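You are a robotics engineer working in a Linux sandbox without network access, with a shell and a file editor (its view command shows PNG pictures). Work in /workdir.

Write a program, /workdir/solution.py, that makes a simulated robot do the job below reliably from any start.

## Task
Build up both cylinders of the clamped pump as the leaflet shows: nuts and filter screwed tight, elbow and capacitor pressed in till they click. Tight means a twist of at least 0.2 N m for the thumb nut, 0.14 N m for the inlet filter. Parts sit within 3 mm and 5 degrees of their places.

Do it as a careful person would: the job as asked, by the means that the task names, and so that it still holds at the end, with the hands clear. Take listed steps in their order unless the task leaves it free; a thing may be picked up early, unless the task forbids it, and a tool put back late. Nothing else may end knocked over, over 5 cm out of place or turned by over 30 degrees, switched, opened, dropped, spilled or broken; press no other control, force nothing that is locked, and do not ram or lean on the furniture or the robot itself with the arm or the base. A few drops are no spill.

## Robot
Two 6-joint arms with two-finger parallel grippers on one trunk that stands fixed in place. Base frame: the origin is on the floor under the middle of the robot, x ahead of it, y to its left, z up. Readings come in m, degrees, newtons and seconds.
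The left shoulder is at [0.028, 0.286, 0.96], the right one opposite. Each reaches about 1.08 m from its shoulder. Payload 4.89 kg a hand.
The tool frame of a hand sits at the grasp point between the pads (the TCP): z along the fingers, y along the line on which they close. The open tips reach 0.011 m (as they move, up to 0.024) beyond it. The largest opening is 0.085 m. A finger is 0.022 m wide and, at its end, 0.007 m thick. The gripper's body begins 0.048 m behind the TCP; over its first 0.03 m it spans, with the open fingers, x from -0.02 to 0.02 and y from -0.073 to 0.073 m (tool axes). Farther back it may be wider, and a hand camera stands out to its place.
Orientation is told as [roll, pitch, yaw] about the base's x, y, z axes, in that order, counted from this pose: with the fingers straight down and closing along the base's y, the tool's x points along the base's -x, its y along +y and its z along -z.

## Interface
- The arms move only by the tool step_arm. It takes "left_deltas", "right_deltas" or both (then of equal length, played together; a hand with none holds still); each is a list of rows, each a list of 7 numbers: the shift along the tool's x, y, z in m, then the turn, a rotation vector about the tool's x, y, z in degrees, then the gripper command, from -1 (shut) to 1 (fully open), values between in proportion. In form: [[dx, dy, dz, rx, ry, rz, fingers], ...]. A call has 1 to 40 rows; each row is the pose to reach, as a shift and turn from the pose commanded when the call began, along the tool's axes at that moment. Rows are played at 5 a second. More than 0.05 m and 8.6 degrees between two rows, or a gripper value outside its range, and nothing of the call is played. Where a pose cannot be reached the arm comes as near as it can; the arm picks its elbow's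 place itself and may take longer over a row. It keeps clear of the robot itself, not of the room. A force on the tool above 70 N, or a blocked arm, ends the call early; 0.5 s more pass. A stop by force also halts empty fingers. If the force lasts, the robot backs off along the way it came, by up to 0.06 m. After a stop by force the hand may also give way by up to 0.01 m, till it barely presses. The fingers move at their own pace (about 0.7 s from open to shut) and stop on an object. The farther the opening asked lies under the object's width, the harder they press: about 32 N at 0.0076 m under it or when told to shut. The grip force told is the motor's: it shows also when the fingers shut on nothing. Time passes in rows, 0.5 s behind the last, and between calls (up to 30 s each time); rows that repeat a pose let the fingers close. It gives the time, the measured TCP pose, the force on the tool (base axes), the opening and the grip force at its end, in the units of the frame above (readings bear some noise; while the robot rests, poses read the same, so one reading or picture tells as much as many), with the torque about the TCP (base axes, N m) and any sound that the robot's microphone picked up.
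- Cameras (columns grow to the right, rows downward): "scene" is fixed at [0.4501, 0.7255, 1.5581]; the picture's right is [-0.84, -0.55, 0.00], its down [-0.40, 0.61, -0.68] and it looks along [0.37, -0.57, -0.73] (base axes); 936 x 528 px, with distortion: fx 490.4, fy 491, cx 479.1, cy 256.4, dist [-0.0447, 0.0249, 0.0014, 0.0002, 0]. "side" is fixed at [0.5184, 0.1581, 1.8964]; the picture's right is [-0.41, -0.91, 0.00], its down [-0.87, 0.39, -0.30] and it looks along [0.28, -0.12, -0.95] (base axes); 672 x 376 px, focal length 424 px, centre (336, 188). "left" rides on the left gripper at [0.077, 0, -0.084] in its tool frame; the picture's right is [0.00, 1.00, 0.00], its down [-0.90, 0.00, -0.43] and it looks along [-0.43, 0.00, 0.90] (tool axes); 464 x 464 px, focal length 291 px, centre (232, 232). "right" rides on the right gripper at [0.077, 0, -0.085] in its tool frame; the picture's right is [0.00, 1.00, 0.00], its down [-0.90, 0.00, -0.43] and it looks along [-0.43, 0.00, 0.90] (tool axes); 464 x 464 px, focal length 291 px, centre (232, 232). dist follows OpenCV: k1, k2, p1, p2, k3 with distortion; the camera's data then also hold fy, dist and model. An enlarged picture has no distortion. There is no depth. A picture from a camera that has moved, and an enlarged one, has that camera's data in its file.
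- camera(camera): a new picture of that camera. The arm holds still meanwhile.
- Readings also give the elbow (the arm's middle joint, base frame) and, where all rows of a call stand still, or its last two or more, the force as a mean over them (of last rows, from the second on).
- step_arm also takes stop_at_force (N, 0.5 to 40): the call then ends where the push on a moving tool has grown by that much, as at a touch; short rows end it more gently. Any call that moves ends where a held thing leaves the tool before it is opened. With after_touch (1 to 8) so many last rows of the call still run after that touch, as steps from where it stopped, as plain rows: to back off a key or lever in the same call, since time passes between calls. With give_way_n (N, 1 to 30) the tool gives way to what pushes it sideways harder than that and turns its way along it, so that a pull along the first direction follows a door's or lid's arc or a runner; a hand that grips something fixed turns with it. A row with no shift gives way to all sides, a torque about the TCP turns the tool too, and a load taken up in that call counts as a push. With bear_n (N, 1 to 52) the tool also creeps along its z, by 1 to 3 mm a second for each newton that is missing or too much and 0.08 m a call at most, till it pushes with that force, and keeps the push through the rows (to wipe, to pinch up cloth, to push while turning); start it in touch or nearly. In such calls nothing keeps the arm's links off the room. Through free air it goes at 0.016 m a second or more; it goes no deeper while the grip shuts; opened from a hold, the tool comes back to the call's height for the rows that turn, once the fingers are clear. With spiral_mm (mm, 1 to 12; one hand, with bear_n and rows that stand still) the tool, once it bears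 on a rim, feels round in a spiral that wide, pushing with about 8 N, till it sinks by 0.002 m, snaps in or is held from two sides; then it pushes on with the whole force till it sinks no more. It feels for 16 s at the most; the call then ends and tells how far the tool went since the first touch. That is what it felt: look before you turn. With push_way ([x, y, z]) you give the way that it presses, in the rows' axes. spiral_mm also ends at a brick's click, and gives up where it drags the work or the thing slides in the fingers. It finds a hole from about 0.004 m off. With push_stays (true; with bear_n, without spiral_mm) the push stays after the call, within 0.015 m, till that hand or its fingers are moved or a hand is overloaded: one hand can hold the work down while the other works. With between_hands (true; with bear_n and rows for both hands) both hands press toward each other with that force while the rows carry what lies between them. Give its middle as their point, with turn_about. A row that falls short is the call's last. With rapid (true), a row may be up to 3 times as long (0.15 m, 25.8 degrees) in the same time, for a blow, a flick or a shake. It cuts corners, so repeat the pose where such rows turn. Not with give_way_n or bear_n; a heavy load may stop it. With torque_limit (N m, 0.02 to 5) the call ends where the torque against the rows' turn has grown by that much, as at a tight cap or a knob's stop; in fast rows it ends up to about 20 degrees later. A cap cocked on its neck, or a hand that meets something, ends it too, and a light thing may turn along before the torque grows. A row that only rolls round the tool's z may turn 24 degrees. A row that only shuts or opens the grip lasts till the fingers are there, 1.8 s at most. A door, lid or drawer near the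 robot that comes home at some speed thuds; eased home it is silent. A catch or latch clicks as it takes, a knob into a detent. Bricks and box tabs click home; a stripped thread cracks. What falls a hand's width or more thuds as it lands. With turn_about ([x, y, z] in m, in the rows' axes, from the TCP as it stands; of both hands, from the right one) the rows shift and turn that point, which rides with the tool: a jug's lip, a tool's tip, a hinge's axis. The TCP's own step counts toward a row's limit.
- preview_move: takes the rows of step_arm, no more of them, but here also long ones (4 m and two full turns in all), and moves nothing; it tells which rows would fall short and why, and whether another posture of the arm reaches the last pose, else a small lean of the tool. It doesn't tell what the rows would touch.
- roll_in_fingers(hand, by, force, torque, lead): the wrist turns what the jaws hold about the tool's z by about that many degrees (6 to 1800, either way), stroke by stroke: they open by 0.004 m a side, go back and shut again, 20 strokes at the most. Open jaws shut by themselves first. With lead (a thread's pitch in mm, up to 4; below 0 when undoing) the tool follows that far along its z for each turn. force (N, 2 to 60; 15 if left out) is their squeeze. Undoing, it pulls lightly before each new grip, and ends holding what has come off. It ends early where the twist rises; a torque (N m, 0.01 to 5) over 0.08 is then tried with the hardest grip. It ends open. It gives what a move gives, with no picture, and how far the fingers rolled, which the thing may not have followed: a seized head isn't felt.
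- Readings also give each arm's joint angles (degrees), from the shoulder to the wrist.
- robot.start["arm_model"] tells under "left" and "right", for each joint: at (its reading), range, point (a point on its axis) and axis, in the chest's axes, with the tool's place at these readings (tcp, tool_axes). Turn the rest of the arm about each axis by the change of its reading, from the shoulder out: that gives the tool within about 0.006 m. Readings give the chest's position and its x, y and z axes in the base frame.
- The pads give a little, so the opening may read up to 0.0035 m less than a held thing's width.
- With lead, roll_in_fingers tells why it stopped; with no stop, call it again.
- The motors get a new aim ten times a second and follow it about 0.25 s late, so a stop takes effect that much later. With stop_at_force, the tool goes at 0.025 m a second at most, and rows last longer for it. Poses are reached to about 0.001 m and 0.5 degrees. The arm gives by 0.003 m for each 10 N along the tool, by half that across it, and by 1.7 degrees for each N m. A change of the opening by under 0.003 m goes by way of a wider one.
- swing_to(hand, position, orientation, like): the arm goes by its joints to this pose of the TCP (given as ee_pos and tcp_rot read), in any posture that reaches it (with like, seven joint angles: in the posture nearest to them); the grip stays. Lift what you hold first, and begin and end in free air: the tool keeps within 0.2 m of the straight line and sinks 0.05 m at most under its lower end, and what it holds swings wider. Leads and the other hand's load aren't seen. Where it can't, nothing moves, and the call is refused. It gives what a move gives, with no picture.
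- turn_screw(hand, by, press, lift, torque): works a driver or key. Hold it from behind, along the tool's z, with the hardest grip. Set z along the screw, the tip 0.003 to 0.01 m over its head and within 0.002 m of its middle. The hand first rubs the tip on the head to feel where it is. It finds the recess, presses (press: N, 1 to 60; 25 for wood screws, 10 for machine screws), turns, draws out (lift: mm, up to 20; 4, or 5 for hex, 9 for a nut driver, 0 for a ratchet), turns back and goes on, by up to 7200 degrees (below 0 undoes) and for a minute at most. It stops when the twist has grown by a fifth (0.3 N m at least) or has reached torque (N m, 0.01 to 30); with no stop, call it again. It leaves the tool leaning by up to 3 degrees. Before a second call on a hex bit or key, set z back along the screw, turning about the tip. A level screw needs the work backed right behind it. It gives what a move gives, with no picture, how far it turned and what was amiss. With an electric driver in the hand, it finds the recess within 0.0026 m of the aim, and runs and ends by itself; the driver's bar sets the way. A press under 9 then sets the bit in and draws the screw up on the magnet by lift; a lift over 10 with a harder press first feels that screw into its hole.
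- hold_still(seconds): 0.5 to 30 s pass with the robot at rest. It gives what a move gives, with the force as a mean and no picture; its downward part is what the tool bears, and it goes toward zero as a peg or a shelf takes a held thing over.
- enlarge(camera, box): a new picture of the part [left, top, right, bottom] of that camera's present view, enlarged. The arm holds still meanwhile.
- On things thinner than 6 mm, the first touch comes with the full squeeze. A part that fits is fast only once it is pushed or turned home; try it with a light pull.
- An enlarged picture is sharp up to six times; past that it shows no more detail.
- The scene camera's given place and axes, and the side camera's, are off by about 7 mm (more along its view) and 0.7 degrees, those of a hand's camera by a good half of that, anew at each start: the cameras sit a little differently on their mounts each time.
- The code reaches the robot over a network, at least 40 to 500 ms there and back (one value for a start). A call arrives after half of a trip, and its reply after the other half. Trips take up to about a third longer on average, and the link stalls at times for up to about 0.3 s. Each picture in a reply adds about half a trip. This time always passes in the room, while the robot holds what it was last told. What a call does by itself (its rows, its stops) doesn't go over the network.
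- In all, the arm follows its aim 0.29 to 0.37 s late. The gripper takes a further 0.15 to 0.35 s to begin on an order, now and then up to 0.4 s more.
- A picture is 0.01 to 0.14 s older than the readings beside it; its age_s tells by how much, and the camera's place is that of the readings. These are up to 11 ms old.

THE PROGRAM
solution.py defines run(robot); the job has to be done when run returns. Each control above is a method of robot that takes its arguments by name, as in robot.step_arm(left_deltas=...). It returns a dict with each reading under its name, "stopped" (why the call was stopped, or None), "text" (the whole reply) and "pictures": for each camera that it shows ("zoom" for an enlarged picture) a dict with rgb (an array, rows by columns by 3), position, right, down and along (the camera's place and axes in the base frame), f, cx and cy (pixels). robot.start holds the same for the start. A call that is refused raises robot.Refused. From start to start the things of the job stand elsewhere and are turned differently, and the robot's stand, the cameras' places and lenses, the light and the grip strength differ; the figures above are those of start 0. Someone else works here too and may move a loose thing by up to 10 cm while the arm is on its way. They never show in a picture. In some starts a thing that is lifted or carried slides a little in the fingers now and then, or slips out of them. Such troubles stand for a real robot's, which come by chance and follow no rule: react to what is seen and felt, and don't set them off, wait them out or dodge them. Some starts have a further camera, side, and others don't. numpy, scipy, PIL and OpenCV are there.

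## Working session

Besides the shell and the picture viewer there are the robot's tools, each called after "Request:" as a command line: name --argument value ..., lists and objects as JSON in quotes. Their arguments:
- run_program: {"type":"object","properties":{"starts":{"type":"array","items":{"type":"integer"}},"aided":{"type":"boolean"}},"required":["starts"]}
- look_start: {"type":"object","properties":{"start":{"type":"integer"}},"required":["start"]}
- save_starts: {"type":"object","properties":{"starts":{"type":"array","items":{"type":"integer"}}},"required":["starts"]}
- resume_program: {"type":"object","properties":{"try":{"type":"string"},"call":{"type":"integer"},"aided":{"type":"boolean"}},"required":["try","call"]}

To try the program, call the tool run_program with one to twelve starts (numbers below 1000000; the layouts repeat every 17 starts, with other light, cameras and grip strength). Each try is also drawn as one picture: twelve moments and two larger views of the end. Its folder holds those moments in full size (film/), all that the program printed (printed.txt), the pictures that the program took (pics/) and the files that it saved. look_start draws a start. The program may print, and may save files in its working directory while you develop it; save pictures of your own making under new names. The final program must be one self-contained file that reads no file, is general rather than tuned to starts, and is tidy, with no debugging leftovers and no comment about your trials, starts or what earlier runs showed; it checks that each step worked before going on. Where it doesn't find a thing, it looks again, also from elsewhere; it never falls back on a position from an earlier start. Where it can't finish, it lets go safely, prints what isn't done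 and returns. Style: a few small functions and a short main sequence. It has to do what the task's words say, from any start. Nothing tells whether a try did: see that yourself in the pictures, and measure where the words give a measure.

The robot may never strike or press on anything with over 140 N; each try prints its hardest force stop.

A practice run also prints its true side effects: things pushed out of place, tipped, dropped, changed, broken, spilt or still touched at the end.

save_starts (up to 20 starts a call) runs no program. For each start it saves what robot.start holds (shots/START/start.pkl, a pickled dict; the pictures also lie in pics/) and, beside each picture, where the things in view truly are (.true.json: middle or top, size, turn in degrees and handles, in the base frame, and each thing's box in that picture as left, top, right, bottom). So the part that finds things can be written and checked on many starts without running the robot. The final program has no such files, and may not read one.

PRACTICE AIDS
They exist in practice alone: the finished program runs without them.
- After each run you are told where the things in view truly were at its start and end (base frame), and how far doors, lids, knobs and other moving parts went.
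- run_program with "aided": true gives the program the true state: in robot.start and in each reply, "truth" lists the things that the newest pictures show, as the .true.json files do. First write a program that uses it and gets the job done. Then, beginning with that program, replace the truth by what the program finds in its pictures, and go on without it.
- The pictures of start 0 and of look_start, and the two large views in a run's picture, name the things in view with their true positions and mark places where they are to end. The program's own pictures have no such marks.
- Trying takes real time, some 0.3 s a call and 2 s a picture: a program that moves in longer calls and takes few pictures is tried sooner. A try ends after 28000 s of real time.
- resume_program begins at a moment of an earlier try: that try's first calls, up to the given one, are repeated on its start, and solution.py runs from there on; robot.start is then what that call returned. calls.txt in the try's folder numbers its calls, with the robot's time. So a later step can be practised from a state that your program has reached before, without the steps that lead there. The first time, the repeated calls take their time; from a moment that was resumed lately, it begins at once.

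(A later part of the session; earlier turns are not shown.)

```bash
cd /workdir && cat src/e_bench.py src/f_survey.py
```

```text
# ---------------------------------------------------------------- the bench

USUAL_BENCH = 0.72          # only where the search for the pump begins
PISTON = 151 * MM
CYLINDER = LEFT * MM
LEVEL = 0.3                 # at this height over the bench a hand clears everything on it


@dataclass(eq=False)
class Part:
    name: str
    frame: np.ndarray
    grade: float
    fitted: bool = False
    failed: tuple = ()          # tool poses at which a grip on it did not work


def size_of(name):
    width, length, height = KINDS[name].size
    return max(np.hypot(width, length * (KINDS[name].turns > 0)), height) / 2 * MM


def middle_of(name, frame):
    return carry(frame, UP * KINDS[name].size[2] / 2 * MM)


def lowest(name, frame):
    return carry(frame, np.vstack(KINDS[name].body))[:, 2].min()


def resting(name, place, turn, yaw=0):
    """The pose of a part that lies on a place, turned from upright and then about the vertical."""
    frame = pose(place) @ spun(yaw) @ pose(turn=turn)
    return raised(frame, place[2] - lowest(name, frame))


def solid(frame, width, length, height, round_=False, step=5):
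    """Points on the skin of a box or cylinder (sizes in mm)."""
    x, y, z = np.meshgrid(*(np.linspace(low, 1, int(size / step) + 2) for low, size in ((-1, width), (-1, length), (0, height))))
    outward = np.maximum(abs(x), abs(y))
    scale = outward / (np.hypot(x, y) + 1e-9) if round_ else 1
    points = np.stack([x * scale * width / 2, y * scale * length / 2, z * height], axis=-1)
    return carry(frame, points[(outward == 1) | (z % 1 == 0)] * MM)


def part_solid(name, frame, step=5):
    return solid(frame, *KINDS[name].size, KINDS[name].turns == 0, step)


def pump_solid(pump):
    pieces = [(-18, 0, 164, 248, 12, False), (0, 0, 130, 160, 32, False), (0, 0, 92, 216, 100, False), (-68, 0, 38, 38, 73, True)]
    for y in (LEFT, RIGHT):
        pieces += [(0, y, 86, 56, 122, False), (0, y, 42, 42, 151, True), (34, y, 6, 6, 197, True), (-34, y, 6, 6, 197, True)]
    return np.vstack([solid(pump @ pose((x * MM, y * MM, 0)), *sizes) for x, y, *sizes in pieces])


def gap(tree, balls):
    """How near these balls come to the points of a tree."""
    return np.min(tree.query(balls[:, :3], distance_upper_bound=0.08)[0] - balls[:, 3])


class Bench:
    """What is known of the room, and the arms that work in it."""

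    def __init__(self, robot):
        self.robot = robot
        self.arms = [Arm(robot, "left"), Arm(robot, "right")]
        self.busy = list(self.arms)
        self.pump = None
        self.parts = []
        self.scenery = self.bare = np.zeros((0, 3))

    @property
    def top(self):
        return USUAL_BENCH if self.pump is None else self.pump[2, 3]

    def park(self, but=None):
        for arm in [arm for arm in self.busy if arm is not but]:
            self.busy.remove(arm)
            self.hop(arm, pose(arm.base + (0.42, 0.2 * arm.side, 0.14)) @ DOWN)

    def travel(self, arm, goal):
        """Takes an arm to a pose over everything on the bench, with the other arm out of the way."""
        self.park(but=arm)
        self.busy = [arm]
        self.hop(arm, goal)

    def hop(self, arm, goal):
        ways = [self.above(arm, end) for end in (arm.aim, goal) if end[2, 3] < self.top + LEVEL]
        arm.go(*ways, goal)

    def above(self, arm, tool):
        return arm.drawn_in(raised(tool, self.top + LEVEL - tool[2, 3]))

    def loose(self, name):
        """The best sightings of a kind, as many as are not yet on the pump."""
        same = [part for part in self.parts if part.name == name]
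        return sorted((part for part in same if not part.fitted),
                      key=lambda part: -part.grade)[:KINDS[name].count - sum(part.fitted for part in same)]

    def known(self):
        return [part for part in self.parts if part.fitted] + [part for name in KINDS for part in self.loose(name)]

    def obstacles(self, but=None):
        return np.vstack([self.scenery] + [part_solid(part.name, part.frame) for part in self.known() if part is not but])

    def nearer_arm(self, frame):
        return min(self.arms, key=lambda arm: apart(pose(arm.base), frame))

    def look_at(self, point, distance, half, unlike=()):
        """A view of a place, as steep as can be, past what is in the way, and from another side than these views."""
        things, options = cKDTree(self.obstacles()), []
        for arm, slant, bearing in product(self.arms, range(0, 61, 5), range(-180, 180, 45)):
            sight = arm.sight(point, slant, bearing)
            hidden = things.query(point - np.outer(np.arange(0.03, 0.25, 0.01), sight), distance_upper_bound=0.015)[0].min()
            alike = sum(sight @ unit(point - view.camera[:3, 3]) > 0.87 for view in unlike)
            cost = slant + abs(bearing) / 50 + 12 * (arm not in self.busy) + 40 * max(0, 1 - hidden / 0.015) + 99 * alike
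            options += [(cost, arm, sight)] * (slant > 0 or bearing == 0)
        for _, arm, sight in sorted(options, key=lambda option: option[0]):
            for more, spin in product((0, 0.07), (0, 50, -50, 100, -100, 150, -150)):
                tool = arm.facing(point, sight, distance + more, spin)
                balls = np.vstack(arm.balls(tool, WIDEST))
                if arm.reaches(tool) and gap(things, balls) > 0.03 and balls[:, 2].min() > self.top + 0.08:
                    self.travel(arm, tool)
                    return arm.look(point, half)
        raise Trouble("a place is out of sight")

    def on_pump(self, x, y, z=0.0):
        return carry(self.pump, (x, y, z))


def orange_places(pictures):
    """The middles of the largest orange patches at bench height, where the pump's base may be."""
    grid = np.stack(np.meshgrid(np.arange(0.1, 1.3, 0.01), np.arange(-1.1, 1.1, 0.01), USUAL_BENCH), -1)[:, :, 0]
    votes = np.zeros(grid.shape[:2])
    for picture in pictures.values():
        view = View(picture, camera_of(picture))
        hue, saturation, _ = cv2.split(cv2.cvtColor(view.colours(grid) / 255, cv2.COLOR_RGB2HSV))
        votes += view.shows(grid) & (abs(hue - 22) < 9) & (saturation > 0.4)
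    votes = ndimage.gaussian_filter(np.minimum(votes, 1.5), 8)
    peaks = (votes == ndimage.maximum_filter(votes, 25)) & (votes > 0.02)
    return grid[peaks][np.argsort(-votes[peaks])]


def piston_pair(view, centre, half):
    """The middles of both pistons, the left one as seen from the robot first, or None."""
    found = [fit([(view, PISTON_EDGES[0])], frame, (0.01, 0.01, 0.0001, 0.01, 0.01, 0.01), MM)[0][:3, 3]
             for mark, frame in sightings(view, PISTON_EDGES, pose(centre), half, 0, 4, rise=2 * MM) if mark > 0.4]
    for a in found:
        for b in found:
            if abs(np.linalg.norm(a - b) - 2 * CYLINDER) < 0.012 and np.cross(a, a - b)[2] > 0:
                return a, b
    return None


def pump_frame(left, right):
    return pose((left + right) / 2 - PISTON * UP) @ spun(np.degrees(np.arctan2(right[0] - left[0], left[1] - right[1])))


def find_pump(bench):
    views = []
    for distance, place in product((0.33, 0.4), orange_places(bench.robot.start["pictures"])[:3]):
        views.append(bench.look_at(place + PISTON * UP, distance, 0.145, unlike=views))
        for rise in (0, 0.025, -0.025, 0.05, -0.05):
            pair = piston_pair(views[-1], place + (PISTON + rise) * UP, 0.15)
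            if pair:
                bench.pump = pump_frame(*pair)
                return
    raise Trouble("the pump was not found")


def feel_height(bench):
    """Touches a piston with the finger tips, which tells the pump's height better than a picture does."""
    arm = bench.nearer_arm(bench.pump)
    tool = bench.pump @ pose((0, arm.side * CYLINDER, PISTON + tip_reach(0))) @ DOWN
    arm.opening = 0
    bench.travel(arm, raised(tool, 0.07))
    arm.settle(raised(tool, 0.02), 2 * MM)
    if not arm.move(raised(tool, -0.02), stride=0.001, stop_at_force=3):
        raise Trouble("the piston was not felt")
    note("touch", (arm.now - tool)[:3, 3] * 1e3)
    bench.pump = raised(bench.pump, (arm.now - tool)[2, 3] - 0.2 * MM)
    arm.go(raised(tool, 0.07))
    arm.opening = WIDEST


CALIBRATION_VIEWS = [(-110, 0.24, 0, 0), (-45, 0.26, 30, 0), (0, 0.33, 0, 0.13), (0, 0.33, 0, -0.13), (45, 0.24, 15, 0),
                     (120, 0.24, 0, 0), (80, 0.3, 25, 0), (0, 0.33, 15, 0.1), (0, 0.33, 15, -0.1), (-80, 0.33, 20, 0)]


def calibrate(bench, arm):
    """Looks at the pistons from several sides, and solves for the camera's mount. Gives the pump's pose."""
    centre, seen = bench.on_pump(0, 0, PISTON), []
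    pistons = np.array([[0, CYLINDER, PISTON], [0, -CYLINDER, PISTON]])

    def solved(guess):
        return arm.mount @ pose(guess[:3], guess[3:6]), bench.pump @ pose((*guess[6:8], 0), (0, 0, guess[8]))

    def misses(guess):
        mount, pump = solved(guess)
        sideways = [np.cross(carry(np.linalg.solve(tool @ mount, pump), pistons), rays) for tool, rays in seen]
        return np.r_[np.ravel(sideways) / MM, guess[:3] / 0.05, guess[3:6] / 5]

    for spin, distance, least_slant, aside in CALIBRATION_VIEWS:
        tools = (arm.facing(centre, arm.sight(centre, slant), distance + more, spin) @ pose((0, aside, 0))
                 for more in (0, 0.08, 0.16, 0.24) for slant in range(least_slant, 61, 5))
        tool = next(filter(arm.reaches, tools), None)
        if tool is None:
            continue
        bench.travel(arm, tool)
        view = arm.look(centre, 0.11)
        keep(view, 'calibrate', tool=arm.now, hand=arm.name, pump=bench.pump, mount=arm.mount)
        pair = piston_pair(view, centre, 0.11)
        if pair:
            seen.append((arm.now, unit(carry(np.linalg.inv(view.camera), pair))))
        if len(seen) >= 6:
            result = least_squares(misses, np.zeros(9), loss="soft_l1", f_scale=0.2, x_scale="jac")
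            note("calibrate", arm.name, len(seen), "rms", result.fun.std(), "max", abs(result.fun).max(), result.x * [1e3, 1e3, 1e3, 1, 1, 1, 1e3, 1e3, 1])
            if abs(result.fun).max() < 0.6 or len(seen) > 7:
                arm.mount, pump = solved(result.x)
                return pump
    raise Trouble(f"the {arm.name} camera could not be calibrated")


# ---------------------------------------------------------------- finding the parts and what is in the way

STATIONS = [(-0.1, 0.42), (-0.1, 0.14), (0.18, 0.42), (0.18, 0.14), (0.18, -0.14), (0.18, -0.42), (-0.1, -0.42), (-0.1, -0.14)]
MORE_STATIONS = [(0.06, -0.28), (0.3, -0.26), (0.26, 0), (0.06, 0.28), (0.04, 0.56), (-0.22, 0.28), (-0.22, 0),
                 (-0.22, -0.28), (0.04, -0.56), (0.3, -0.52)]
CELL = 3 * MM
SURE = 0.74         # the grade of a sighting that needs no second look


def sights_of(name, frame, *views):
    return [(view, edge) for view in views for edge in edges_of(name, frame, view)]


def find_near(view, name, frame, turns=0):
    """The pose of a part that lies about as in this one, or None."""
    found = sightings(view, edges_of(name, frame, view), frame, size_of(name) + 0.015, turns, 3, rise=0.3 * MM)
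    note("find", name, *[(round(mark, 2), ((at - frame)[:3, 3] * 1e3).round(1).tolist(), round(between(frame, at)[5], 1)) for mark, at in found[:2]])
    return found[0][1] if found and found[0][0] > 0.45 else None


def take_stock(bench, centre):
    """Looks at a place on the bench and notes the parts that stand there."""
    view = bench.look_at(centre, 0.47, 0.21)
    keep(view, "survey", centre=centre, pump=bench.pump)
    for name, kind in KINDS.items():
        for mark, frame in sightings(view, kind.top, pose(centre + kind.perch * MM * UP), 0.24, kind.turns, kind.count + 4):
            rivals = [part for part in bench.parts if apart(part.frame, frame) < 0.018]
            if mark > 0.44 and all(part.grade < mark for part in rivals):
                bench.parts = [part for part in bench.parts if part not in rivals] + [Part(name, frame, mark)]
    return view


def all_found(bench):
    """Takes a closer look at each doubtful sighting, and tells whether every part is accounted for."""
    while doubtful := [part for part in bench.known() if part.grade < SURE]:
        part = doubtful[0]
        view = bench.look_at(middle_of(part.name, part.frame), 0.3, size_of(part.name) + 0.03)
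        keep(view, "doubt " + part.name, name=part.name, frame=part.frame, found=[])
        part.frame, part.grade = find_near(view, part.name, part.frame, KINDS[part.name].turns), SURE
        if part.frame is None:
            bench.parts.remove(part)
    return len(bench.known()) == len(LEAFLET)


def survey(bench):
    """Looks the bench over, and from further places as long as a part is missing."""
    bench.scenery = pump_solid(bench.pump)
    views = [take_stock(bench, bench.on_pump(x, y)) for x, y in STATIONS]
    for x, y in MORE_STATIONS:
        if all_found(bench):
            break
        views.append(take_stock(bench, bench.on_pump(x, y)))
    bench.parts = bench.known()
    chart(bench, views)


def chart(bench, views):
    """Tells the bare green bench from what stands on it besides the parts: low trays, and the leaning leaflet."""
    local = np.stack(np.meshgrid(np.arange(-0.35, 0.5, CELL), np.arange(-0.7, 0.7, CELL), 0.0), axis=-1)[:, :, 0]
    grid = carry(bench.pump, local)
    green, other = np.zeros((2,) + grid.shape[:2], bool)
    for view in views:
        hue, saturation, _ = cv2.split(cv2.cvtColor(view.colours(grid) / 255, cv2.COLOR_RGB2HSV))
        parts = np.zeros(view.rgb.shape[:2], np.uint8)
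        for part in bench.known():
            cv2.fillConvexPoly(parts, cv2.convexHull(view.pixels(part_solid(part.name, part.frame)).astype(np.int32)), 1)
        parts = cv2.remap(cv2.dilate(parts, np.ones((9, 9))), view.pixels(grid).astype(np.float32), None, cv2.INTER_NEAREST)
        shown, is_green = view.shows(grid), (abs(hue - 140) < 45) & (saturation > 0.2)
        green |= shown & is_green
        other |= shown & ~is_green & (parts == 0)
    covered = ndimage.binary_opening(other & ~green, iterations=2)
    wide = ndimage.distance_transform_edt(ndimage.distance_transform_edt(~green) * CELL < 0.075) * CELL < 0.11
    behind = local[covered & wide & (local[..., 0] > 0.2)]
    leaflet = []
    for y in np.unique(behind[:, 1]):
        front = behind[behind[:, 1] == y, 0].min()
        if front < np.percentile(behind[:, 0], 2) + 0.04:
            leaflet += [(front + 0.55 * z, y, z) for z in np.arange(0, 0.27, 0.006)]
    low = local[covered & ~(wide & (local[..., 0] < -0.1))] + 12 * MM * UP
    bench.scenery = np.vstack([bench.scenery, carry(bench.pump, np.vstack([low, *leaflet]))])
    bench.bare = grid[ndimage.distance_transform_edt(green) * CELL > 0.05]


# ---------------------------------------------------------------- finding a part that has fallen or was moved

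ON_BENCH, LEVEL_PLAY, FREE = (0.01, 0.01, 1e-5, 0.01, 0.01, 10), (0.01, 0.01, 0.01, 0.01, 0.01, 10), (0.01, 0.01, 0.01, 10, 10, 10)


def odds(bench, name, frame):
    """What speaks for or against a pose: parts mostly stay upright, and lie neither in the bench nor in one another."""
    middle = middle_of(name, frame)
    taken = any(np.all(abs(carry(np.linalg.inv(part.frame), middle) / MM - UP * KINDS[part.name].size[2] / 2)
                       < np.array(KINDS[part.name].size) / 2 + (6 if part.name == name else -2)) for part in bench.known())
    return 0.06 * (tilt_of(frame) < 45) - taken - max(0, bench.top - lowest(name, frame) - 0.002) * 100


def judged(bench, name, views, start, play, reach=3 * MM):
    """A part's pose fitted to views, as (mark, pose). The less play it needs, the likelier it is."""
    frame, seen = fit(sights_of(name, start, *views), start, play, reach)
    return (2 * seen.mean() + seen.min()) / 3 + odds(bench, name, frame) + {ON_BENCH: 0.06, LEVEL_PLAY: 0.0, FREE: -0.06}[play], frame


def guesses(bench, name, view, places, half):
    """The poses in which a part may lie near these places, as (mark, pose), the likeliest first."""
    kind, found = KINDS[name], []
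    for place, turn in product(places, [UPRIGHT, *kind.lies]):
        frame = resting(name, place, turn)
        starts, cell = search(view, edges_of(name, frame, view)[:2], frame, half, kind.turns if turn in (UPRIGHT, OVER) else 360, 4)
        found += [((score + judged(bench, name, [view], start, FREE, 2 * cell)[0]) / 2, start) for score, start in starts]
    return sorted(found, key=lambda guess: -guess[0])


def recognise(bench, name, views, places, half):
    """The pose of a part that fits two views best, as (mark, pose)."""
    found = [(0, None)]
    for view in views:
        for _, guess in guesses(bench, name, view, places, half)[:4]:
            middle = middle_of(name, guess)
            down, *others = (pose(view.cast(middle, middle[2] + rise) - middle) @ guess
                             for rise in (bench.top - lowest(name, guess), *np.arange(-0.012, 0.013, 0.006)))
            level = max((judged(bench, name, views, start, LEVEL_PLAY) for start in others), key=lambda fitted: fitted[0])
            about = pose(middle_of(name, level[1]))
            tipped = [about @ pose(turn=turn) @ np.linalg.inv(about) @ level[1]
                      for turn in ((0, 0, 0), (25, 0, 0), (-25, 0, 0), (0, 25, 0), (0, -25, 0))]
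            found += [level, judged(bench, name, views, down, ON_BENCH)]
            found += [judged(bench, name, views, start, FREE, 5 * MM) for start in tipped]
    return max(found, key=lambda fitted: fitted[0])


def examine(bench, name, frame):
    """Looks closely, from two sides, at where a part seems to be. Gives (mark, pose)."""
    middle, half, views = middle_of(name, frame), size_of(name) + 0.035, []
    for _ in range(2):
        views.append(bench.look_at(middle, 0.27, half, unlike=views))
        keep(views[-1], "examine " + name, name=name, frame=frame, truth=bench.robot.truth)
    places = [np.r_[middle[:2], max(lowest(name, frame) + rise, bench.top)] for rise in (-0.008, 0.008)]
    mark, found = recognise(bench, name, views, places, half)
    note("examine", name, mark, *([found[:3, 3], "tilt", tilt_of(found), "low", lowest(name, found) - bench.top, near_truth(bench.robot.truth, name, found)] if mark else []))
    return mark, found


def suspects(bench, name, place):
    """Looks the bench and the pump over, from a place outward. Gives the poses in which a part seems to lie,
    each with the number of looks so far."""
    rounds = [(np.r_[place[:2], bench.top], 0.32, 0.14, (0, 0.018)),
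              (bench.on_pump(0, 0, 0.14), 0.32, 0.13, (-0.105, -0.07, -0.04, -0.015, 0.02, 0.055))]
    rounds += [(bench.on_pump(x, y), 0.47, 0.21, (0, 0.018)) for x, y in STATIONS + MORE_STATIONS]
    rounds.sort(key=lambda each: np.linalg.norm((each[0] - place)[:2]))
    views, given = [], []
    for count, (centre, distance, half, rises) in enumerate(rounds[:3] + rounds):
        views.append(bench.look_at(centre, distance, half, unlike=views[count - 3:count - 2] if 2 < count < 6 else ()))
        keep(views[-1], "track " + name, name=name, centre=centre, half=half, rises=rises, truth=bench.robot.truth)
        for mark, guess in guesses(bench, name, views[-1], [centre + rise * UP for rise in rises], 1.15 * half)[:3]:
            note("guess", name, mark, guess[:3, 3], "tilt", tilt_of(guess))
            if mark > 0.4 and all(np.linalg.norm(middle_of(name, guess) - other) > 0.02 for other in given):
                given.append(middle_of(name, guess))
                yield count, guess
        yield count, None


def track_down(bench, name, frame):
    """The pose of a part that was last known to be in this one. The longer the search, the less sure it has to be."""
    best = (0, None)
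    for looks, guess in chain([(-2, frame)], suspects(bench, name, frame[:3, 3])):
        if guess is not None:
            best = max(best, examine(bench, name, guess), key=lambda found: found[0])
        if best[0] > max(0.72 - 0.03 * looks, 0.5):
            return best[1]
    raise Trouble(f"the {name} was not found")
```

```bash
cd /workdir && cat src/g_plan.py
```

```text
# ---------------------------------------------------------------- choosing a grip

SPARE = 0.008       # the open fingers stand this much wider than the part
OVER_STUDS = 0.213


@dataclass
class Hold:
    tool: np.ndarray        # the tool's pose in the part's frame
    width: float
    cost: float = 0.0


@dataclass
class Plan:
    cost: float = np.inf
    part: Part = None
    arm: Arm = None
    hold: Hold = None
    start: np.ndarray = None    # the part's pose as the fingers close on it
    end: np.ndarray = None      # the part's pose where it is let go
    seat: Seat = None
    stop: bool = False          # whether it only goes as far as a stop on the bench


def cheapest(plans):
    return min(plans, key=lambda plan: plan.cost, default=Plan())


def likenesses(name, frame):
    return [frame @ spun(yaw) for yaw in range(0, 360, KINDS[name].turns or 15)]


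def by_attitude(frames):
    """Groups poses by the one of their six axis directions that points up most."""
    groups = {}
    for frame in frames:
        axis = np.argmax(abs(frame[2, :3]))
        groups.setdefault(tuple(np.eye(3)[axis] * np.sign(frame[2, axis])), []).append(frame)
    return groups.items()


def holds(name, ups, straight):
    """The ways to grip a part that keep the tips off what it rests on, with each of these directions up.
    A hand that leans reaches farther, and can set upright what lies on its side."""
    kind = KINDS[name]
    tilts = [0] if straight else np.arange(-180, 180, 7.5)
    for grip, side, tilt in product(kind.grips, (90, -90)[:1 + (kind.turns == 360)], tilts):
        tool = pose(turn=grip.turn) @ spun(side) @ DOWN @ pose(turn=(0, tilt, 0))
        across, closing, ahead = tool[:3, :3].T
        middle = np.array([0, grip.y, grip.tips + 6])
        shift = np.zeros(3)
        for up in np.array(ups):
            way = unit(up - up @ closing * closing)
            depth = 6 if up[2] > 0 else middle @ up - (np.vstack(kind.body) @ up).min() / MM - 1.5
            shift += way * max(0, 11 * abs(across @ way) - 6 * ahead @ way - shift @ way - depth)
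        if np.max(ups @ ahead) < 0.01:
            tool[:3, 3] = (middle + shift + 6 * ahead) * MM - tip_reach(grip.width * MM) * ahead
            yield Hold(tool, grip.width * MM, grip.cost)


def backed(tool, distance):
    """The tool, drawn back from between its pads, as nearly upward as that goes."""
    upright = tool[2, 1]
    return pose(distance * unit(UP - upright * tool[:3, 1] - 0.15 * abs(upright) * tool[:3, 2])) @ tool


def hover(arm, tool):
    return arm.drawn_in(raised(backed(tool, 0.035), 0.055))


def lean_cost(tool):
    return (180 - tilt_of(tool)) ** 2 / 800


class Room:
    """Everything that a hand has to keep clear of while it handles one part."""

    def __init__(self, bench, part, more=()):
        self.bench, self.part = bench, part
        self.underfoot = (8 - min(KINDS[part.name].grips[0].tips, 2)) * MM
        self.things = cKDTree(np.vstack([bench.obstacles(but=part), *more]))

    def risk(self, arm, hold, tools):
        """What speaks against taking the open hand through these poses."""
        fingers, body = map(np.vstack, zip(*(arm.balls(tool, hold.width + SPARE) for tool in tools)))
        fingers[:, 2] += self.underfoot
        fingers, body = (min(gap(self.things, balls), np.min(balls[:, 2] - balls[:, 3]) - self.bench.top + spare)
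                         for balls, spare in ((fingers, 0.003), (body, 0.005)))
        if min(body, fingers) < -0.003:
            return np.inf
        failed = sum(np.linalg.norm(between(tool, tools[-1]) * [1e3, 1e3, 1e3, 1, 1, 1]) < 12 for tool in self.part.failed)
        closeness = 4 * max(0, 1 - fingers / 0.008) ** 2 + 8 * max(0, 1 - body / 0.02) ** 2
        return closeness + 3 * failed + lean_cost(tools[-1]) + abs(arm.roll(tools[-1])) / 300

    def safest(self, arm, hold, frames, lift=0.02):
        """Of these poses of the part, the one that is safest to come to with this hold, as (risk, pose)."""
        options = [(self.risk(arm, hold, [frame @ hold.tool]), k) for k, frame in enumerate(frames)
                   if arm.reaches(raised(frame @ hold.tool, lift))]
        best = (np.inf, None)
        for least, k in sorted(options):
            if least >= best[0]:
                break
            tool = frames[k] @ hold.tool
            stations = [self.bench.above(arm, hover(arm, tool)), hover(arm, tool), backed(tool, 0.035), tool]
            risk = self.risk(arm, hold, [at for a, b in zip(stations, stations[1:]) for at in arm.path(a, b, 0.03)])
            best = (risk, frames[k]) if risk < best[0] else best
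        return best

    def plan(self, ends, lift=0.02, straight=False):
        """The safest way to bring the part to one of these poses. Where the wrist cannot turn far enough,
        the fingers may come a little askew, and turn the part as they close."""
        bench, part, options = self.bench, self.part, []
        skews = [0] if KINDS[part.name].perch or straight else [0, 9, -9]
        for (up, starts), (end_up, stops) in product(by_attitude(likenesses(part.name, part.frame)), by_attitude(ends)):
            for hold in holds(part.name, (up, end_up), straight):
                leans = sum(min(lean_cost(frame @ hold.tool) for frame in frames[::4]) for frames in (starts, stops))
                for arm, skew in product(bench.arms, skews):
                    cost = hold.cost + 0.3 * (arm not in bench.busy) + apart(part.frame, stops[0]) + abs(skew) / 3
                    options.append((cost + 0.9 * leans, Plan(cost, part, arm, hold), skew, starts, stops))
        best = Plan()
        for least, plan, skew, starts, stops in sorted(options, key=lambda option: option[0]):
            if least >= best.cost:
                break
            risk, start = self.safest(plan.arm, plan.hold, [turned(frame, skew) for frame in starts])
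            if plan.cost + risk < best.cost:
                more, end = self.safest(plan.arm, plan.hold, stops, lift)
                best = cheapest([best, replace(plan, cost=plan.cost + risk + more, start=start, end=end)])
        return best

    def route(self, arm, held, goal, margin):
        """The straight way to a tool pose with the part in the hand, lifted just enough to pass over everything:
        a part that slips then does not fall far."""
        start, goal = (raised(tool, self.bench.top - tool[2, 3]) for tool in (arm.aim, goal))
        tools, heights, points = [start] + arm.path(start, goal, 0.02), [], self.things.data
        for tool in tools:
            load = part_solid(self.part.name, tool @ held, step=12)
            balls = np.vstack([*arm.balls(raised(tool, 0.1), arm.gap), np.c_[load + 0.1 * UP, np.zeros(len(load))]])
            near = points[cKDTree(balls[:, :2]).query(points[:, :2])[0] < 0.045 + margin]
            spare = (balls[:, 3:] + margin) ** 2 - cdist(balls[:, :2], near[:, :2], "sqeuclidean")
            lifts = np.where(spare > 0, near[:, 2] + np.sqrt(abs(spare)) - balls[:, 2:3], -1)
            heights.append(0.1 + lifts.max(initial=self.bench.top + 0.028 + margin - np.min(balls[:, 2] - balls[:, 3])))
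        heights = ndimage.maximum_filter1d(heights, 5)
        heights = np.minimum(np.maximum.accumulate(heights), np.maximum.accumulate(heights[::-1])[::-1])
        return [arm.drawn_in(raised(tool, height)) for tool, height in zip(tools, heights)]


def free_spots(bench, part, arm):
    """A few bare places on the bench, far from other things, that this arm reaches well."""
    others = [part_solid(other.name, other.frame) for other in bench.known() if other is not part] + [pump_solid(bench.pump)]
    spots = bench.bare[::7]
    crowding = np.maximum(0, 0.11 - cKDTree(np.vstack(others)[:, :2]).query(spots[:, :2])[0])
    stretch = np.maximum(0, np.linalg.norm((spots - arm.base)[:, :2], axis=1) - 0.8)
    way = np.linalg.norm(spots - part.frame[:3, 3], axis=1)
    costs = 20 * crowding + 50 * stretch + way + 9 * (way < 0.04)
    for _ in range(4):
        spot = spots[np.argmin(costs)]
        costs[np.linalg.norm(spots - spot, axis=1) < 0.08] += 9
        yield spot


def stops_for(bench, part, seat):
    """Poses on the bench from which a part is easy to put on, as (cost, poses): standing, turned about as it
    has to go on, or lying with its top toward the arm."""
    kind, end = KINDS[part.name], bench.pump @ seat.frame
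    arm = bench.nearer_arm(end)
    spots = list(free_spots(bench, part, arm))
    yaws = [yaw_of(like) + more for like in likenesses(part.name, end) for more in (-50, 0, 50)] if kind.turns else range(0, 360, 20)
    lying = [resting(part.name, spot, turn, yaw) for spot, turn, yaw in product(spots, kind.lies, range(0, 360, 30))]
    return [(4, [pose(spot) @ spun(yaw) for spot in spots for yaw in yaws]),
            (14, [frame for frame in lying if frame[:2, 2] @ unit((arm.base - frame[:3, 3])[:2]) > 0.05])]


def to_bench(bench, part, seat):
    room, best = Room(bench, part), Plan()
    for cost, stops in stops_for(bench, part, seat):
        if cost < best.cost:
            plan = room.plan(stops)
            best = cheapest([best, replace(plan, cost=plan.cost + cost, seat=seat, stop=True)])
    return best


def to_seat(bench, part, seat):
    ends = likenesses(seat.name, bench.pump @ seat.frame)
    return replace(Room(bench, part).plan(ends, OVER_STUDS - seat.z * MM, straight=seat.twist > 0), seat=seat)


def choose(bench, seat):
    """The safest way to bring a part to its seat, if need be by a stop on the bench."""
    plan = cheapest(to_seat(bench, part, seat) for part in bench.loose(seat.name))
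    if plan.cost > 4.5:
        plan = cheapest([plan] + [to_bench(bench, part, seat) for part in bench.loose(seat.name)])
    if plan.cost == np.inf:
        raise Trouble(f"no {seat.name} can be got at")
    return plan


def walled_in(bench):
    """The loose parts that will be much harder to get at once the pump has grown, with their seats, the easiest first."""
    found = []
    for part in bench.known():
        if apart(part.frame, bench.pump) < 0.3:
            turn = max(k for k, seat in enumerate(LEAFLET) if seat.name == part.name)
            built = [part_solid(seat.name, bench.pump @ seat.frame) for seat in LEAFLET[:turn]]
            now, then = (Room(bench, part, more).plan(likenesses(part.name, part.frame)).cost for more in ((), built))
            if then > max(now + 2, 5):
                found.append((now, part, LEAFLET[turn]))
    return [move[1:] for move in sorted(found, key=lambda move: move[0])]
```

```bash
cd /workdir && cat src/h_hands.py src/x_run.py src/z_dev.py
```

```text
# ---------------------------------------------------------------- picking up and putting on

def close_to(a, b, shift, turn):
    """Whether two poses differ by less than this many mm and degrees."""
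    change = between(a, b)
    return np.linalg.norm(change[:3]) < shift * MM and np.linalg.norm(change[3:]) < turn


def lies_as(name, frame, goal, shift, turn):
    """Whether a part lies as in this pose, or in one that looks the same."""
    step = KINDS[name].turns or 1
    return close_to(frame @ spun(step * round(yaw_of(np.linalg.solve(frame, goal)) / step)), goal, shift, turn)


def seen_in_hand(view, name, tool, held):
    """How a part lies in the fingers, where it can slide along the pads and turn on them.
    Gives the share of its edges that show, and its pose in the tool's frame."""
    def tried(start, play):
        frame, seen = fit(sights_of(name, tool @ start, view), tool @ start, play, 3 * MM, axes=tool)
        return seen.mean(), np.linalg.solve(tool, frame)

    firm = tried(held, (MM, 0.4 * MM, 0.2 * MM, 0.3, 1, 0.3))
    if firm[0] > 0.5 and close_to(held, firm[1], 1.2, 2):
        return firm
    pads, slides = pose(UP * 0.013), (0, 5 * MM, -5 * MM)
    slid = max((tried(pose((x, 0, z)) @ pads @ pose(turn=(0, turn, 0)) @ np.linalg.inv(pads) @ held, (3 * MM, 0.4 * MM, 2 * MM, 0.3, 6, 0.3))
                for x, z, turn in product(slides, slides, range(-60, 61, 12))), key=lambda found: found[0])
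    return slid if slid[0] > firm[0] + 0.08 else firm


class Job:
    """One part's way from where it lies to where a plan takes it."""

    def __init__(self, bench, plan):
        self.bench, self.plan, self.room = bench, plan, Room(bench, plan.part)
        self.arm, self.part, self.name, self.seat = plan.arm, plan.part, plan.part.name, plan.seat
        self.end = plan.end
        self.held = np.linalg.inv(plan.hold.tool)       # the part's pose in the tool's frame
        self.lifted = False
        self.fast = not (plan.seat.click or plan.seat.twist)

    def look(self, frame):
        return self.arm.look(middle_of(self.name, frame), size_of(self.name) + 0.015)

    def tool(self, height):
        """The tool's pose with the part so many mm over the end of its way."""
        return raised(self.end, height * MM) @ np.linalg.inv(self.held)

    def height(self):
        note("at", (between(self.end, self.arm.now @ self.held) * [1e3, 1e3, 1e3, 1, 1, 1]).round(1), self.arm.force, self.arm.sounds)
        return (self.arm.now - self.tool(0))[2, 3] / MM

    def tips(self, tool):
        """The height of the lowest corner of the finger tips."""
        width = self.plan.hold.width
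        return carry(tool, list(product((-0.011, 0.011), (-width / 2, width / 2), [tip_reach(width)])))[:, 2].min()

    def feel_grip(self):
        if abs(self.arm.gap - self.plan.hold.width) > 0.004 or "left the tool" in (self.arm.reply["stopped"] or ""):
            raise Trouble(f"the fingers have no hold on the {self.name}")

    def guarded(self, goal, stride, force):
        """A move with the part in the hand that ends at a touch. Tells whether there was one."""
        stopped = self.arm.move(goal, stride=stride, stop_at_force=force)
        self.feel_grip()
        return stopped is not None

    def reach(self):
        """Brings the open fingers round the part, with two looks on the way. Gives its pose as they close on it."""
        arm, hold, known = self.arm, self.plan.hold, self.part.frame
        arm.opening = hold.width + SPARE
        self.bench.travel(arm, hover(arm, self.plan.start @ hold.tool))
        view = self.look(known)
        frame = find_near(view, self.name, known)
        keep(view, "spot " + self.name, name=self.name, frame=known, found=[(0, frame)] * (frame is not None), truth=arm.robot.truth, tool=arm.now)
        if frame is None or not close_to(known, frame, 8, 8):
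            raise Trouble(f"the {self.name} is not where it was")
        self.part.frame, start = frame, frame @ np.linalg.solve(known, self.plan.start)
        tool = start @ hold.tool
        depth = part_solid(self.name, frame)[:, 2].max() - self.tips(tool)
        arm.settle(backed(tool, depth + 0.01), 1.2 * MM)
        view = self.look(frame)
        seen = shares(sights_of(self.name, frame, view), frame, 2 * MM)
        keep(view, "near " + self.name, name=self.name, frame=frame, found=[(seen.mean(), frame)], truth=arm.robot.truth, tool=arm.now)
        note("near", seen.round(2))
        if seen.mean() < 0.3:
            raise Trouble(f"the {self.name} is no longer under the hand")
        self.part.failed += (tool,)
        if not arm.move(tool, stride=0.003, stop_at_force=5):
            arm.settle(tool, 0.7 * MM)
        elif (arm.now - tool)[2, 3] > max(depth - 0.009, 0.0055):
            raise Trouble(f"the hand met something on its way to the {self.name}")
        return start

    def pick(self):
        frame = self.reach()
        self.arm.grip(0)
        self.feel_grip()
        self.held[(0, 2), 3] = np.linalg.solve(self.arm.now, frame)[(0, 2), 3]
        if self.seat.twist and any(lies_as(self.name, frame, self.bench.pump @ seat.frame, 7, 10) for seat in LEAFLET if seat.twist):
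            self.unscrew()

    def lift(self, margin):
        """Lifts the part clear of what it rests on. Gives the rest of its way."""
        arm, self.lifted = self.arm, True
        way = self.room.route(arm, self.held, self.tool(0), margin)
        rise = [arm.drawn_in(raised(arm.aim, height)) for height in np.linspace(0, (way[0] - arm.aim)[2, 3], 5)[1:]]
        if arm.move(*rise, stride=0.006, stop_at_force=12):
            raise Trouble(f"the {self.name} did not come up with the hand")
        return way

    def turn_toward(self, ends):
        """Chooses among these ends by how the part now lies in the fingers. Tells whether one can be reached."""
        _, end = self.room.safest(self.arm, replace(self.plan.hold, tool=np.linalg.inv(self.held)), ends)
        self.end = self.end if end is None else end
        return end is not None

    def see_grip(self):
        """Sees how the part lies in the fingers. Tells whether it has kept its place in them."""
        self.feel_grip()
        view, before = self.look(self.arm.now @ self.held), self.held
        share, held = seen_in_hand(view, self.name, self.arm.now, before)
        keep(view, "hand " + self.name, name=self.name, frame=self.arm.now @ before, found=[(share, self.arm.now @ held)], tool=self.arm.now, truth=self.arm.robot.truth)
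        note("in hand", self.name, share, (between(before, held) * [1e3, 1e3, 1e3, 1, 1, 1]).round(1), near_truth(self.arm.robot.truth, self.name, self.arm.now @ held))
        if share < 0.42:
            raise Trouble(f"the {self.name} lies askew in the fingers")
        self.held = held
        if self.seat.twist and not self.plan.stop and (abs(held[0, 3]) > 1.8 * MM or tilt_of(held) < 176):
            raise Trouble(f"the {self.name} is off the hand's axis")
        if close_to(before, held, 3, 3):
            return True
        if not self.turn_toward(likenesses(self.name, self.end)):
            raise Trouble(f"the {self.name} has slid too far in the fingers")
        return False

    def bring(self):
        """Carries the part over the end of its way, and follows how it slides in the fingers."""
        self.lift(0.015)
        self.see_grip()
        for _ in range(3):
            self.arm.go(*self.room.route(self.arm, self.held, self.tool(0), 0.015), stride=0.02)
            if self.see_grip():
                return
        raise Trouble(f"the {self.name} keeps sliding in the fingers")

    def put_on(self):
        arm, seat = self.arm, self.seat
        free = max(0.7 - (self.tips(self.tool(0)) - self.end[2, 3]) / MM, 0)    # tips that reach under a thin part let it fall this far
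        arm.settle(self.tool(self.height()), 1.5 * MM)
        if self.guarded(self.tool(seat.entry + 2.5), 0.005, 6):
            raise Trouble(f"the {self.name} met something over its seat")
        arm.settle(self.tool(seat.entry + 2.5), 0.4 * MM)
        self.height()
        arm.sounds = []
        if not self.guarded(self.tool(seat.entry - 4), 0.001, 3):
            self.guarded(self.tool(free or -2), 0.002, 4)
        if self.height() > free + 1.5 or seat.click and "snap" not in arm.sounds:
            arm.play([arm.aim] * 3, bear_n=10, spiral_mm=3, push_way=(-arm.aim[2, :3]).tolist())
            self.feel_grip()
        if seat.click:
            self.press()
        elif seat.twist:
            self.screw()
        elif self.height() > free + 2:
            keep(self.look(self.end), "blocked " + self.name, name=self.name, frame=self.end, found=[], truth=arm.robot.truth)
            raise Trouble(f"the {self.name} did not go down")

    def press(self):
        for force in (12, 20, 28):
            if "snap" not in self.arm.sounds and self.height() < 5:
                self.guarded(raised(self.arm.aim, -0.012), 0.001, force)
        self.fast = "snap" in self.arm.sounds
        self.height()
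        if not self.fast:
            raise Trouble(f"the {self.name} did not click")

    def screw(self):
        if self.height() > self.seat.entry + 0.5:
            raise Trouble(f"the {self.name} did not find its thread")
        self.lifted, turns = False, 0
        while turns < 14:
            turns += max(self.arm.twist(by=1800, lead=self.seat.pitch, torque=1.4 * self.seat.twist), 0.1)
            note("turns", turns, self.height())
            if self.arm.reply["stopped"]:
                break
        self.fast = "torque asked" in (self.arm.reply["stopped"] or "") and turns * self.seat.pitch > 2.5

    def unscrew(self):
        for _ in range(4):
            self.arm.twist(by=-1800, lead=-self.seat.pitch, torque=0.6)
            if self.arm.reply["stopped"]:
                break
        self.arm.grip(0)
        self.feel_grip()

    def set_down(self):
        """Lowers what the fingers hold till it rests on something."""
        for height, stride in ((0.003, 0.002), (-0.004, 0.0007)):
            drop = self.bench.top + height - lowest(self.name, self.arm.now @ self.held)
            if self.arm.move(raised(self.arm.aim, drop), stride=stride, stop_at_force=2.5):
                break

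    def let_go(self):
        arm = self.arm
        if arm.opening < self.plan.hold.width + 0.002:
            arm.grip(max(arm.gap, self.plan.hold.width) + SPARE)
        tool = arm.aim
        arm.move(backed(tool, 0.035), stride=0.007)
        arm.go(hover(arm, tool))

    def do(self):
        self.pick()
        self.bring()
        self.part.failed = ()
        if self.plan.stop:
            self.set_down()
        else:
            self.put_on()
        self.part.frame = self.end
        self.let_go()

    def back_out(self):
        """Leaves the hand empty and in free air. What it still holds it lowers onto a bare place."""
        arm = self.arm
        arm.play([arm.aim] * 4)
        if self.lifted and arm.gap > 0.003:
            with suppress(Trouble):
                if any(self.turn_toward(stops) for _, stops in stops_for(self.bench, self.part, self.seat)):
                    arm.go(*self.lift(0.04), stride=0.02)
            arm.play([arm.aim] * 4)
            if arm.gap > 0.003:
                self.set_down()
        if self.lifted:
            self.part.frame = arm.now @ self.held
        self.let_go()

    def follow_up(self):
        """Sees whether the part is where it was left, and else searches for it."""
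        bench, part = self.bench, self.part
        view = self.look(part.frame)
        frame, seen = fit(sights_of(self.name, part.frame, view), part.frame, (2 * MM, 2 * MM, 0.3 * MM, 0.3, 0.3, 2), 3 * MM)
        keep(view, "done " + self.name, name=self.name, frame=part.frame, found=[(seen.mean(), frame)], truth=self.arm.robot.truth, seat=not self.plan.stop)
        note("done", seen.round(2), (between(part.frame, frame) * [1e3, 1e3, 1e3, 1, 1, 1]).round(1), near_truth(self.arm.robot.truth, self.name, part.frame))
        if seen.mean() < 0.45 or not close_to(frame, part.frame, 2.8, 4):
            bench.parts.remove(part)
            part.frame = track_down(bench, self.name, part.frame)
            bench.parts.append(part)
        part.fitted = self.fast and lies_as(self.name, part.frame, bench.pump @ self.seat.frame, 3, 5)


def attempt(bench, plan):
    """Carries out a plan, and tells whether the part is on its seat after that."""
    note("PLAN", plan.part.name, plan.arm.name, round(plan.cost, 1), "STOP" if plan.stop else "seat", "lean", round(180 - tilt_of(plan.start @ plan.hold.tool)), round(180 - tilt_of(plan.end @ plan.hold.tool)), plan.start[:3, 3].round(3), "tilt", round(tilt_of(plan.start)), round(tilt_of(plan.end)), plan.arm.reply["clock"])
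    job = Job(bench, plan)
    try:
        job.do()
    except Trouble as trouble:
        print(f"trying again: {trouble}")
        note("TROUBLE", trouble)
        scene(bench)
        job.back_out()
    job.follow_up()
    return plan.part.fitted


def build(bench, seat):
    if not bench.loose(seat.name):
        bench.parts.append(Part(seat.name, track_down(bench, seat.name, bench.pump), SURE))
    if not any(attempt(bench, choose(bench, seat)) for _ in range(8)):
        raise Trouble(f"the {seat.name} did not go on")


def prepare(bench):
    """Finds the pump and the parts, and moves aside those that the growing pump would wall in."""
    find_pump(bench)
    feel_height(bench)
    nearer = bench.nearer_arm(bench.pump)
    bench.pump = {arm: calibrate(bench, arm) for arm in sorted(bench.arms, key=lambda arm: arm is not nearer)}[nearer]
    note("pump", bench.pump[:3, 3], yaw_of(bench.pump))
    survey(bench)
    note("known", len(bench.known()))
    snapshot(bench, 99)
    for part, seat in walled_in(bench):
        plan = to_bench(bench, part, seat)
        if plan.part:
            attempt(bench, plan)


def run(robot):
    robot = Logged(robot)
    bench, done = restore(robot, RESUME) if RESUME else (Bench(robot), 0)
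    try:
        if not RESUME:
            prepare(bench)
        for seat in LEAFLET[done:UNTIL]:
            snapshot(bench, done)
            build(bench, seat)
            done += 1
    except (Trouble, robot.Refused) as trouble:
        print(f"{trouble}; not put on: {', '.join(seat.name for seat in LEAFLET[done:])}")
        note("GAVE UP", trouble)
    with suppress(Trouble, robot.Refused):
        bench.park()
    note("END", done, bench.arms[0].reply["clock"], bench.arms[1].reply["clock"])
import pickle, os, time
_K = [0]
_LOG = open("log.txt", "a")
def _fmt(a):
    return " ".join(str(np.round(x, 4).tolist()) if isinstance(x, (np.ndarray, float)) else str(x) for x in a)
def note(*a):
    _LOG.write("# " + _fmt(a) + "\n"); _LOG.flush()
def keep(view, tag, **more):
    _K[0] += 1
    os.makedirs("views", exist_ok=True)
    ok, png = cv2.imencode(".png", view.rgb)
    note("view", _K[0], tag)
    pickle.dump(dict(png=png, camera=view.camera, f=view.focal, middle=view.middle, tag=tag, **more), open("views/%03d_%s.pkl" % (_K[0], tag.replace(" ", "_")), "wb"))
class Logged:
    def __init__(self, robot):
        self._r, self.start, self.Refused, self._n = robot, robot.start, robot.Refused, 0
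        self.truth = robot.start.get("truth")
    def __getattr__(self, name):
        def call(**given):
            reply = getattr(self._r, name)(**given)
            self._n += 1
            self.truth = reply.get("truth", self.truth)
            short = {k: (f"{len(v)} rows, last {np.round(v[-1], 4).tolist()}" if k.endswith("deltas") else v) for k, v in given.items()}
            hand = given.get("hand") or given.get("camera") or next((k[:-7] for k in given if k.endswith("deltas")), "left")
            other = "right" if hand == "left" else "left"
            lines = [l for l in reply["text"].split("\n") if l.strip() and not l.startswith((other + "_", "chest", hand + "_elbow", "truth"))]
            _LOG.write(f"[{self._n}] {name} {short}\n" + ("" if name == "enlarge" else "    " + " | ".join(l.replace(hand + "_", "") for l in lines)[:1200] + "\n")); _LOG.flush()
            return reply
        return call
def near_truth(truth, name, frame):
    things = (truth.get("things", []) if isinstance(truth, dict) else truth) or []
    mid = carry(frame, UP * {"plate": 9.5, "keeper": 3.5}.get(name, KINDS[name].size[2] / 2) * MM)
    near = [t for t in things if name.split()[-1] == t["name"].split()[-1]]
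    if not near:
        return ""
    t = min(near, key=lambda t: np.linalg.norm(t["centre"] - mid))
    return f"TRUE {((t['centre'] - mid) * 1e3).round().astype(int).tolist()} t{t['tilt']}"
def scene(bench):
    p = bench.robot.camera(camera="scene")["pictures"]["scene"]
    keep(View(p, camera_of(p)), "trouble", truth=bench.robot.truth)
def snapshot(bench, done):
    arms = [{k: v for k, v in vars(a).items() if k not in ("robot", "reply")} for a in bench.arms]
    rest = {k: v for k, v in vars(bench).items() if k not in ("robot", "arms", "busy", "parts")}
    state = dict(arms=arms, rest=rest, busy=[bench.arms.index(a) for a in bench.busy], parts=[vars(p) for p in bench.parts], done=done, n=bench.robot._n)
    pickle.dump(state, open(f"state_{done:02d}_{bench.robot._n}.pkl", "wb"))
def restore(robot, path):
    state = pickle.load(open(path, "rb"))
    bench = Bench.__new__(Bench)
    vars(bench).update(state["rest"], robot=robot, arms=[], parts=[Part(**p) for p in state["parts"]])
    for a in state["arms"]:
        arm = Arm.__new__(Arm)
        vars(arm).update(a, robot=robot)
        bench.arms.append(arm)
    bench.busy = [bench.arms[k] for k in state["busy"]]
    robot._n = state["n"]
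    return bench, state["done"]
```

```bash
cd /workdir && cat t22.py base.py vs.py sub.py nt.sh tr.sh; ls runs; du -sh runs; df -h . | tail -1
```

```text
from tv import *
import glob
g=load_src('a_head.py','b_shapes.py','c_vision.py','d_arm.py','e_bench.py','f_survey.py','g_plan.py','h_hands.py')
g['note']=g['keep']=g['near_truth']=lambda *a,**k:None
globals().update({k:v for k,v in g.items() if not k.startswith('__')})
np.set_printoptions(suppress=True,linewidth=200,precision=1)
cv2.setNumThreads(1)
runs=sys.argv[1:] or [r.split('/')[-1] for r in sorted(glob.glob('runs/01[78]_*'))]
CEN={'plate':9.5,'pipe':20.0,'keeper':3.5}
def one(r):
    out=[]
    for v in load_views(g,r,'hand'):
        i=v.info; nm=i['name']; tool=i['tool']; held=np.linalg.solve(tool,i['frame']); t=time.time()
        sh,f=seen_in_hand(v,nm,tool,held)
        T=i.get('truth') or []; T=T.get('things',[]) if isinstance(T,dict) else T
        mid=carry(tool@f,(0,0,CEN.get(nm,KINDS[nm].size[2]/2)*MM))
        tt=[q for q in T if np.linalg.norm(np.array(q['centre'])-mid)<0.03 and nm.split()[-1] in q['name'].split()[-1]]
        err=(mid-tt[0]['centre'])@tool[:3,:3]*1e3 if tt else None
        d=f@np.linalg.inv(held)
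        out.append((nm,sh,(f-held)[:3,3]*1e3,Rotation.from_matrix(d[:3,:3]).as_rotvec(degrees=True),err,time.time()-t,r+' '+v.file.split('/')[-1][:3]))
    return out
if __name__=='__main__':
    from multiprocessing import Pool
    with Pool(2) as p: R=sum(p.map(one,runs),[])
    for nm in KINDS:
        X=[x for x in R if x[0]==nm]
        if not X: continue
        ok=[x for x in X if x[5]<0.25]; E=np.array([x[4] for x in ok if x[4] is not None])
        print('%-11s n%d share %.2f min %.2f'%(nm,len(ok),np.mean([x[1] for x in ok]),np.min([x[1] for x in ok])),'move',np.mean([x[2] for x in ok],0),np.std([x[2] for x in ok],0),'err',*( (E.mean(0),E.std(0)) if len(E) else ()))
        for x in X:
            if x[5]>=0.25: print('      ',x[6],'%.2f'%x[1],x[2],x[3],'err',x[4],'%.1fs'%x[5])
import numpy as np, cv2, os, pickle
from scipy.spatial.transform import Rotation as Rot
R0 = np.diag([-1.0, 1.0, -1.0])
def rot_of(rpy): return Rot.from_euler('xyz', rpy, degrees=True).as_matrix() @ R0
def rpy_of(R): return Rot.from_matrix(R @ R0).as_euler('xyz', degrees=True)
class Bot:
    def __init__(s, robot):
        s.r = robot; s.last = robot.start; s.grip = {'left':1.0,'right':1.0}
    def pose(s, h):
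        return np.array(s.last[h+'_ee_pos']), rot_of(s.last[h+'_tcp_rot'])
    def move(s, h, p, R, grip=None, step=0.045, **kw):
        if grip is not None: s.grip[h]=grip
        for _ in range(4):
            p0, Rr = s.pose(h)
            d = Rr.T @ (np.array(p)-p0); rv = Rot.from_matrix(Rr.T @ R).as_rotvec(degrees=True)
            n = int(max(1, np.ceil(np.linalg.norm(d)/step), np.ceil(np.linalg.norm(rv)/8)))
            rows = [list(d*k/n)+list(rv*k/n)+[s.grip[h]] for k in range(1, min(n,40)+1)]
            s.last = s.r.step_arm(**{h+'_deltas': rows}, **kw)
            if n<=40: break
        return s.last
def proj(pic, P):
    d = np.array(P)-pic['position']; z = d@pic['along']
    return np.array([pic['cx']+pic['f']*(d@pic['right'])/z, pic['cy']+pic['f']*(d@pic['down'])/z])
CAM = np.array([0.077,0,-0.0845]); CAX = np.array([[0,1,0],[-0.9027,0,-0.4303],[-0.4303,0,0.9027]])
SHOTS=[]
def zoom_at(b, h, P, half, name):
    p,R = b.pose(h)
    d = CAX @ (R.T@(np.array(P)-p)-CAM)
    u = 232+291.2*d[:2]/d[2]; w = max(291.2*half/d[2], 38.7)
    w=min(w,232); u=np.clip(u,w,464-w)
    r = b.r.enlarge(camera=h, box=[float(u[0]-w),float(u[1]-w),float(u[0]+w),float(u[1]+w)])
    pic = r['pictures']['zoom']; pic['name']=name; pic['truth']=r.get('truth'); pic['tcp']=(p,R)
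    SHOTS.append(pic); cv2.imwrite('z%02d_%s.png'%(len(SHOTS),name), pic['rgb'][...,::-1])
    pickle.dump(SHOTS, open('shots.pkl','wb'))
    return pic
def view_pose(P, dist, pitch, yaw, up=15):
    """hand pose so that P lies 'up' degrees above the picture's middle at this distance"""
    R = rot_of([0,pitch,yaw])
    a=np.radians(up); d = CAX[2]*np.cos(a)-CAX[1]*np.sin(a)
    return np.array(P) - R@(CAM+d*dist), R
from tv import *
# usage: vs.py cols scale run:num,num ...
g=load_src('a_head.py','b_shapes.py','c_vision.py')
ims=[]
for a in sys.argv[3:]:
    run,nums=a.split(':')
    for n in nums.split(','):
        raw=n.endswith('x'); n=n.rstrip('x')
        import glob
        f=glob.glob(f'runs/{run}/views/{int(n):03d}_*')[0].split('/')[-1][:-4]
        v=[v for v in load_views(g,run,f) ][0]
        found=[(m,fr) for m,fr in v.info.get('found',[]) if fr is not None]
        im=draw(g,v,[] if raw else [('',g['edges_of'](v.info['name'],fr,v),fr) for m,fr in found])
        if im.shape[0]!=464: im=cv2.resize(im[:,200:728],(464,464))
        cv2.putText(im,run[-7:]+' '+f+''.join(' %.2f'%m for m,_ in found),(3,14),0,0.5,(255,255,0),1,cv2.LINE_AA)
        ims.append(im)
tile(ims,int(sys.argv[1]),'/workdir/tmp/v.png',float(sys.argv[2]))
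def sub(path, old, new):
    path='/workdir/src/'+path if '/' not in path else path
    s=open(path).read(); assert s.count(old)==1,(path,s.count(old),old); open(path,'w').write(s.replace(old,new))
#!/bin/bash
# compact notes of a run: nt.sh RUN [tail]
grep "^#" runs/$1/log.txt | grep -v "^# view" | sed 's/np.float64//g; s/, / /g; s/^# //' | cut -c1-170 | tail -n ${2:-1000}
#!/bin/bash
# the attempts of a run that met trouble, and the ones right after: tr.sh RUN
./nt.sh $1 | awk '/^PLAN/{if(bad||after)printf "%s",buf; after=bad; bad=0; buf=""} /TROUBLE|^examine|GAVE/{bad=1} !/^at|^guess|^turns/{sub(/ \(\(0\.[0-4][0-9]*\) .*/,""); buf=buf substr($0,1,125) "\n"} END{if(bad||after)printf "%s",buf}'
002_start0
003_start0
004_start0
005_start0
006_start0
007_start0
007_start20
008_start0
008_start1
008_start2
008_start3
008_start4
008_start5
009_start10
009_start4
009_start6
009_start7
009_start8
009_start9
010_start11
010_start12
010_start13
010_start14
010_start15
010_start16
011_start0
011_start8
012_start0
013_start0
013_start8
014_start0
015_start0
016_start0
017_start0
017_start1001
017_start1015
017_start5
017_start8
017_start9
018_start1
018_start2
018_start3
018_start4
018_start6
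018_start7
019_start7
020_start7
021_start0
021_start10
021_start1001
021_start1015
021_start12
021_start8
1.4G	runs
/dev/vda        252G  3.0G   79G   4% /
```

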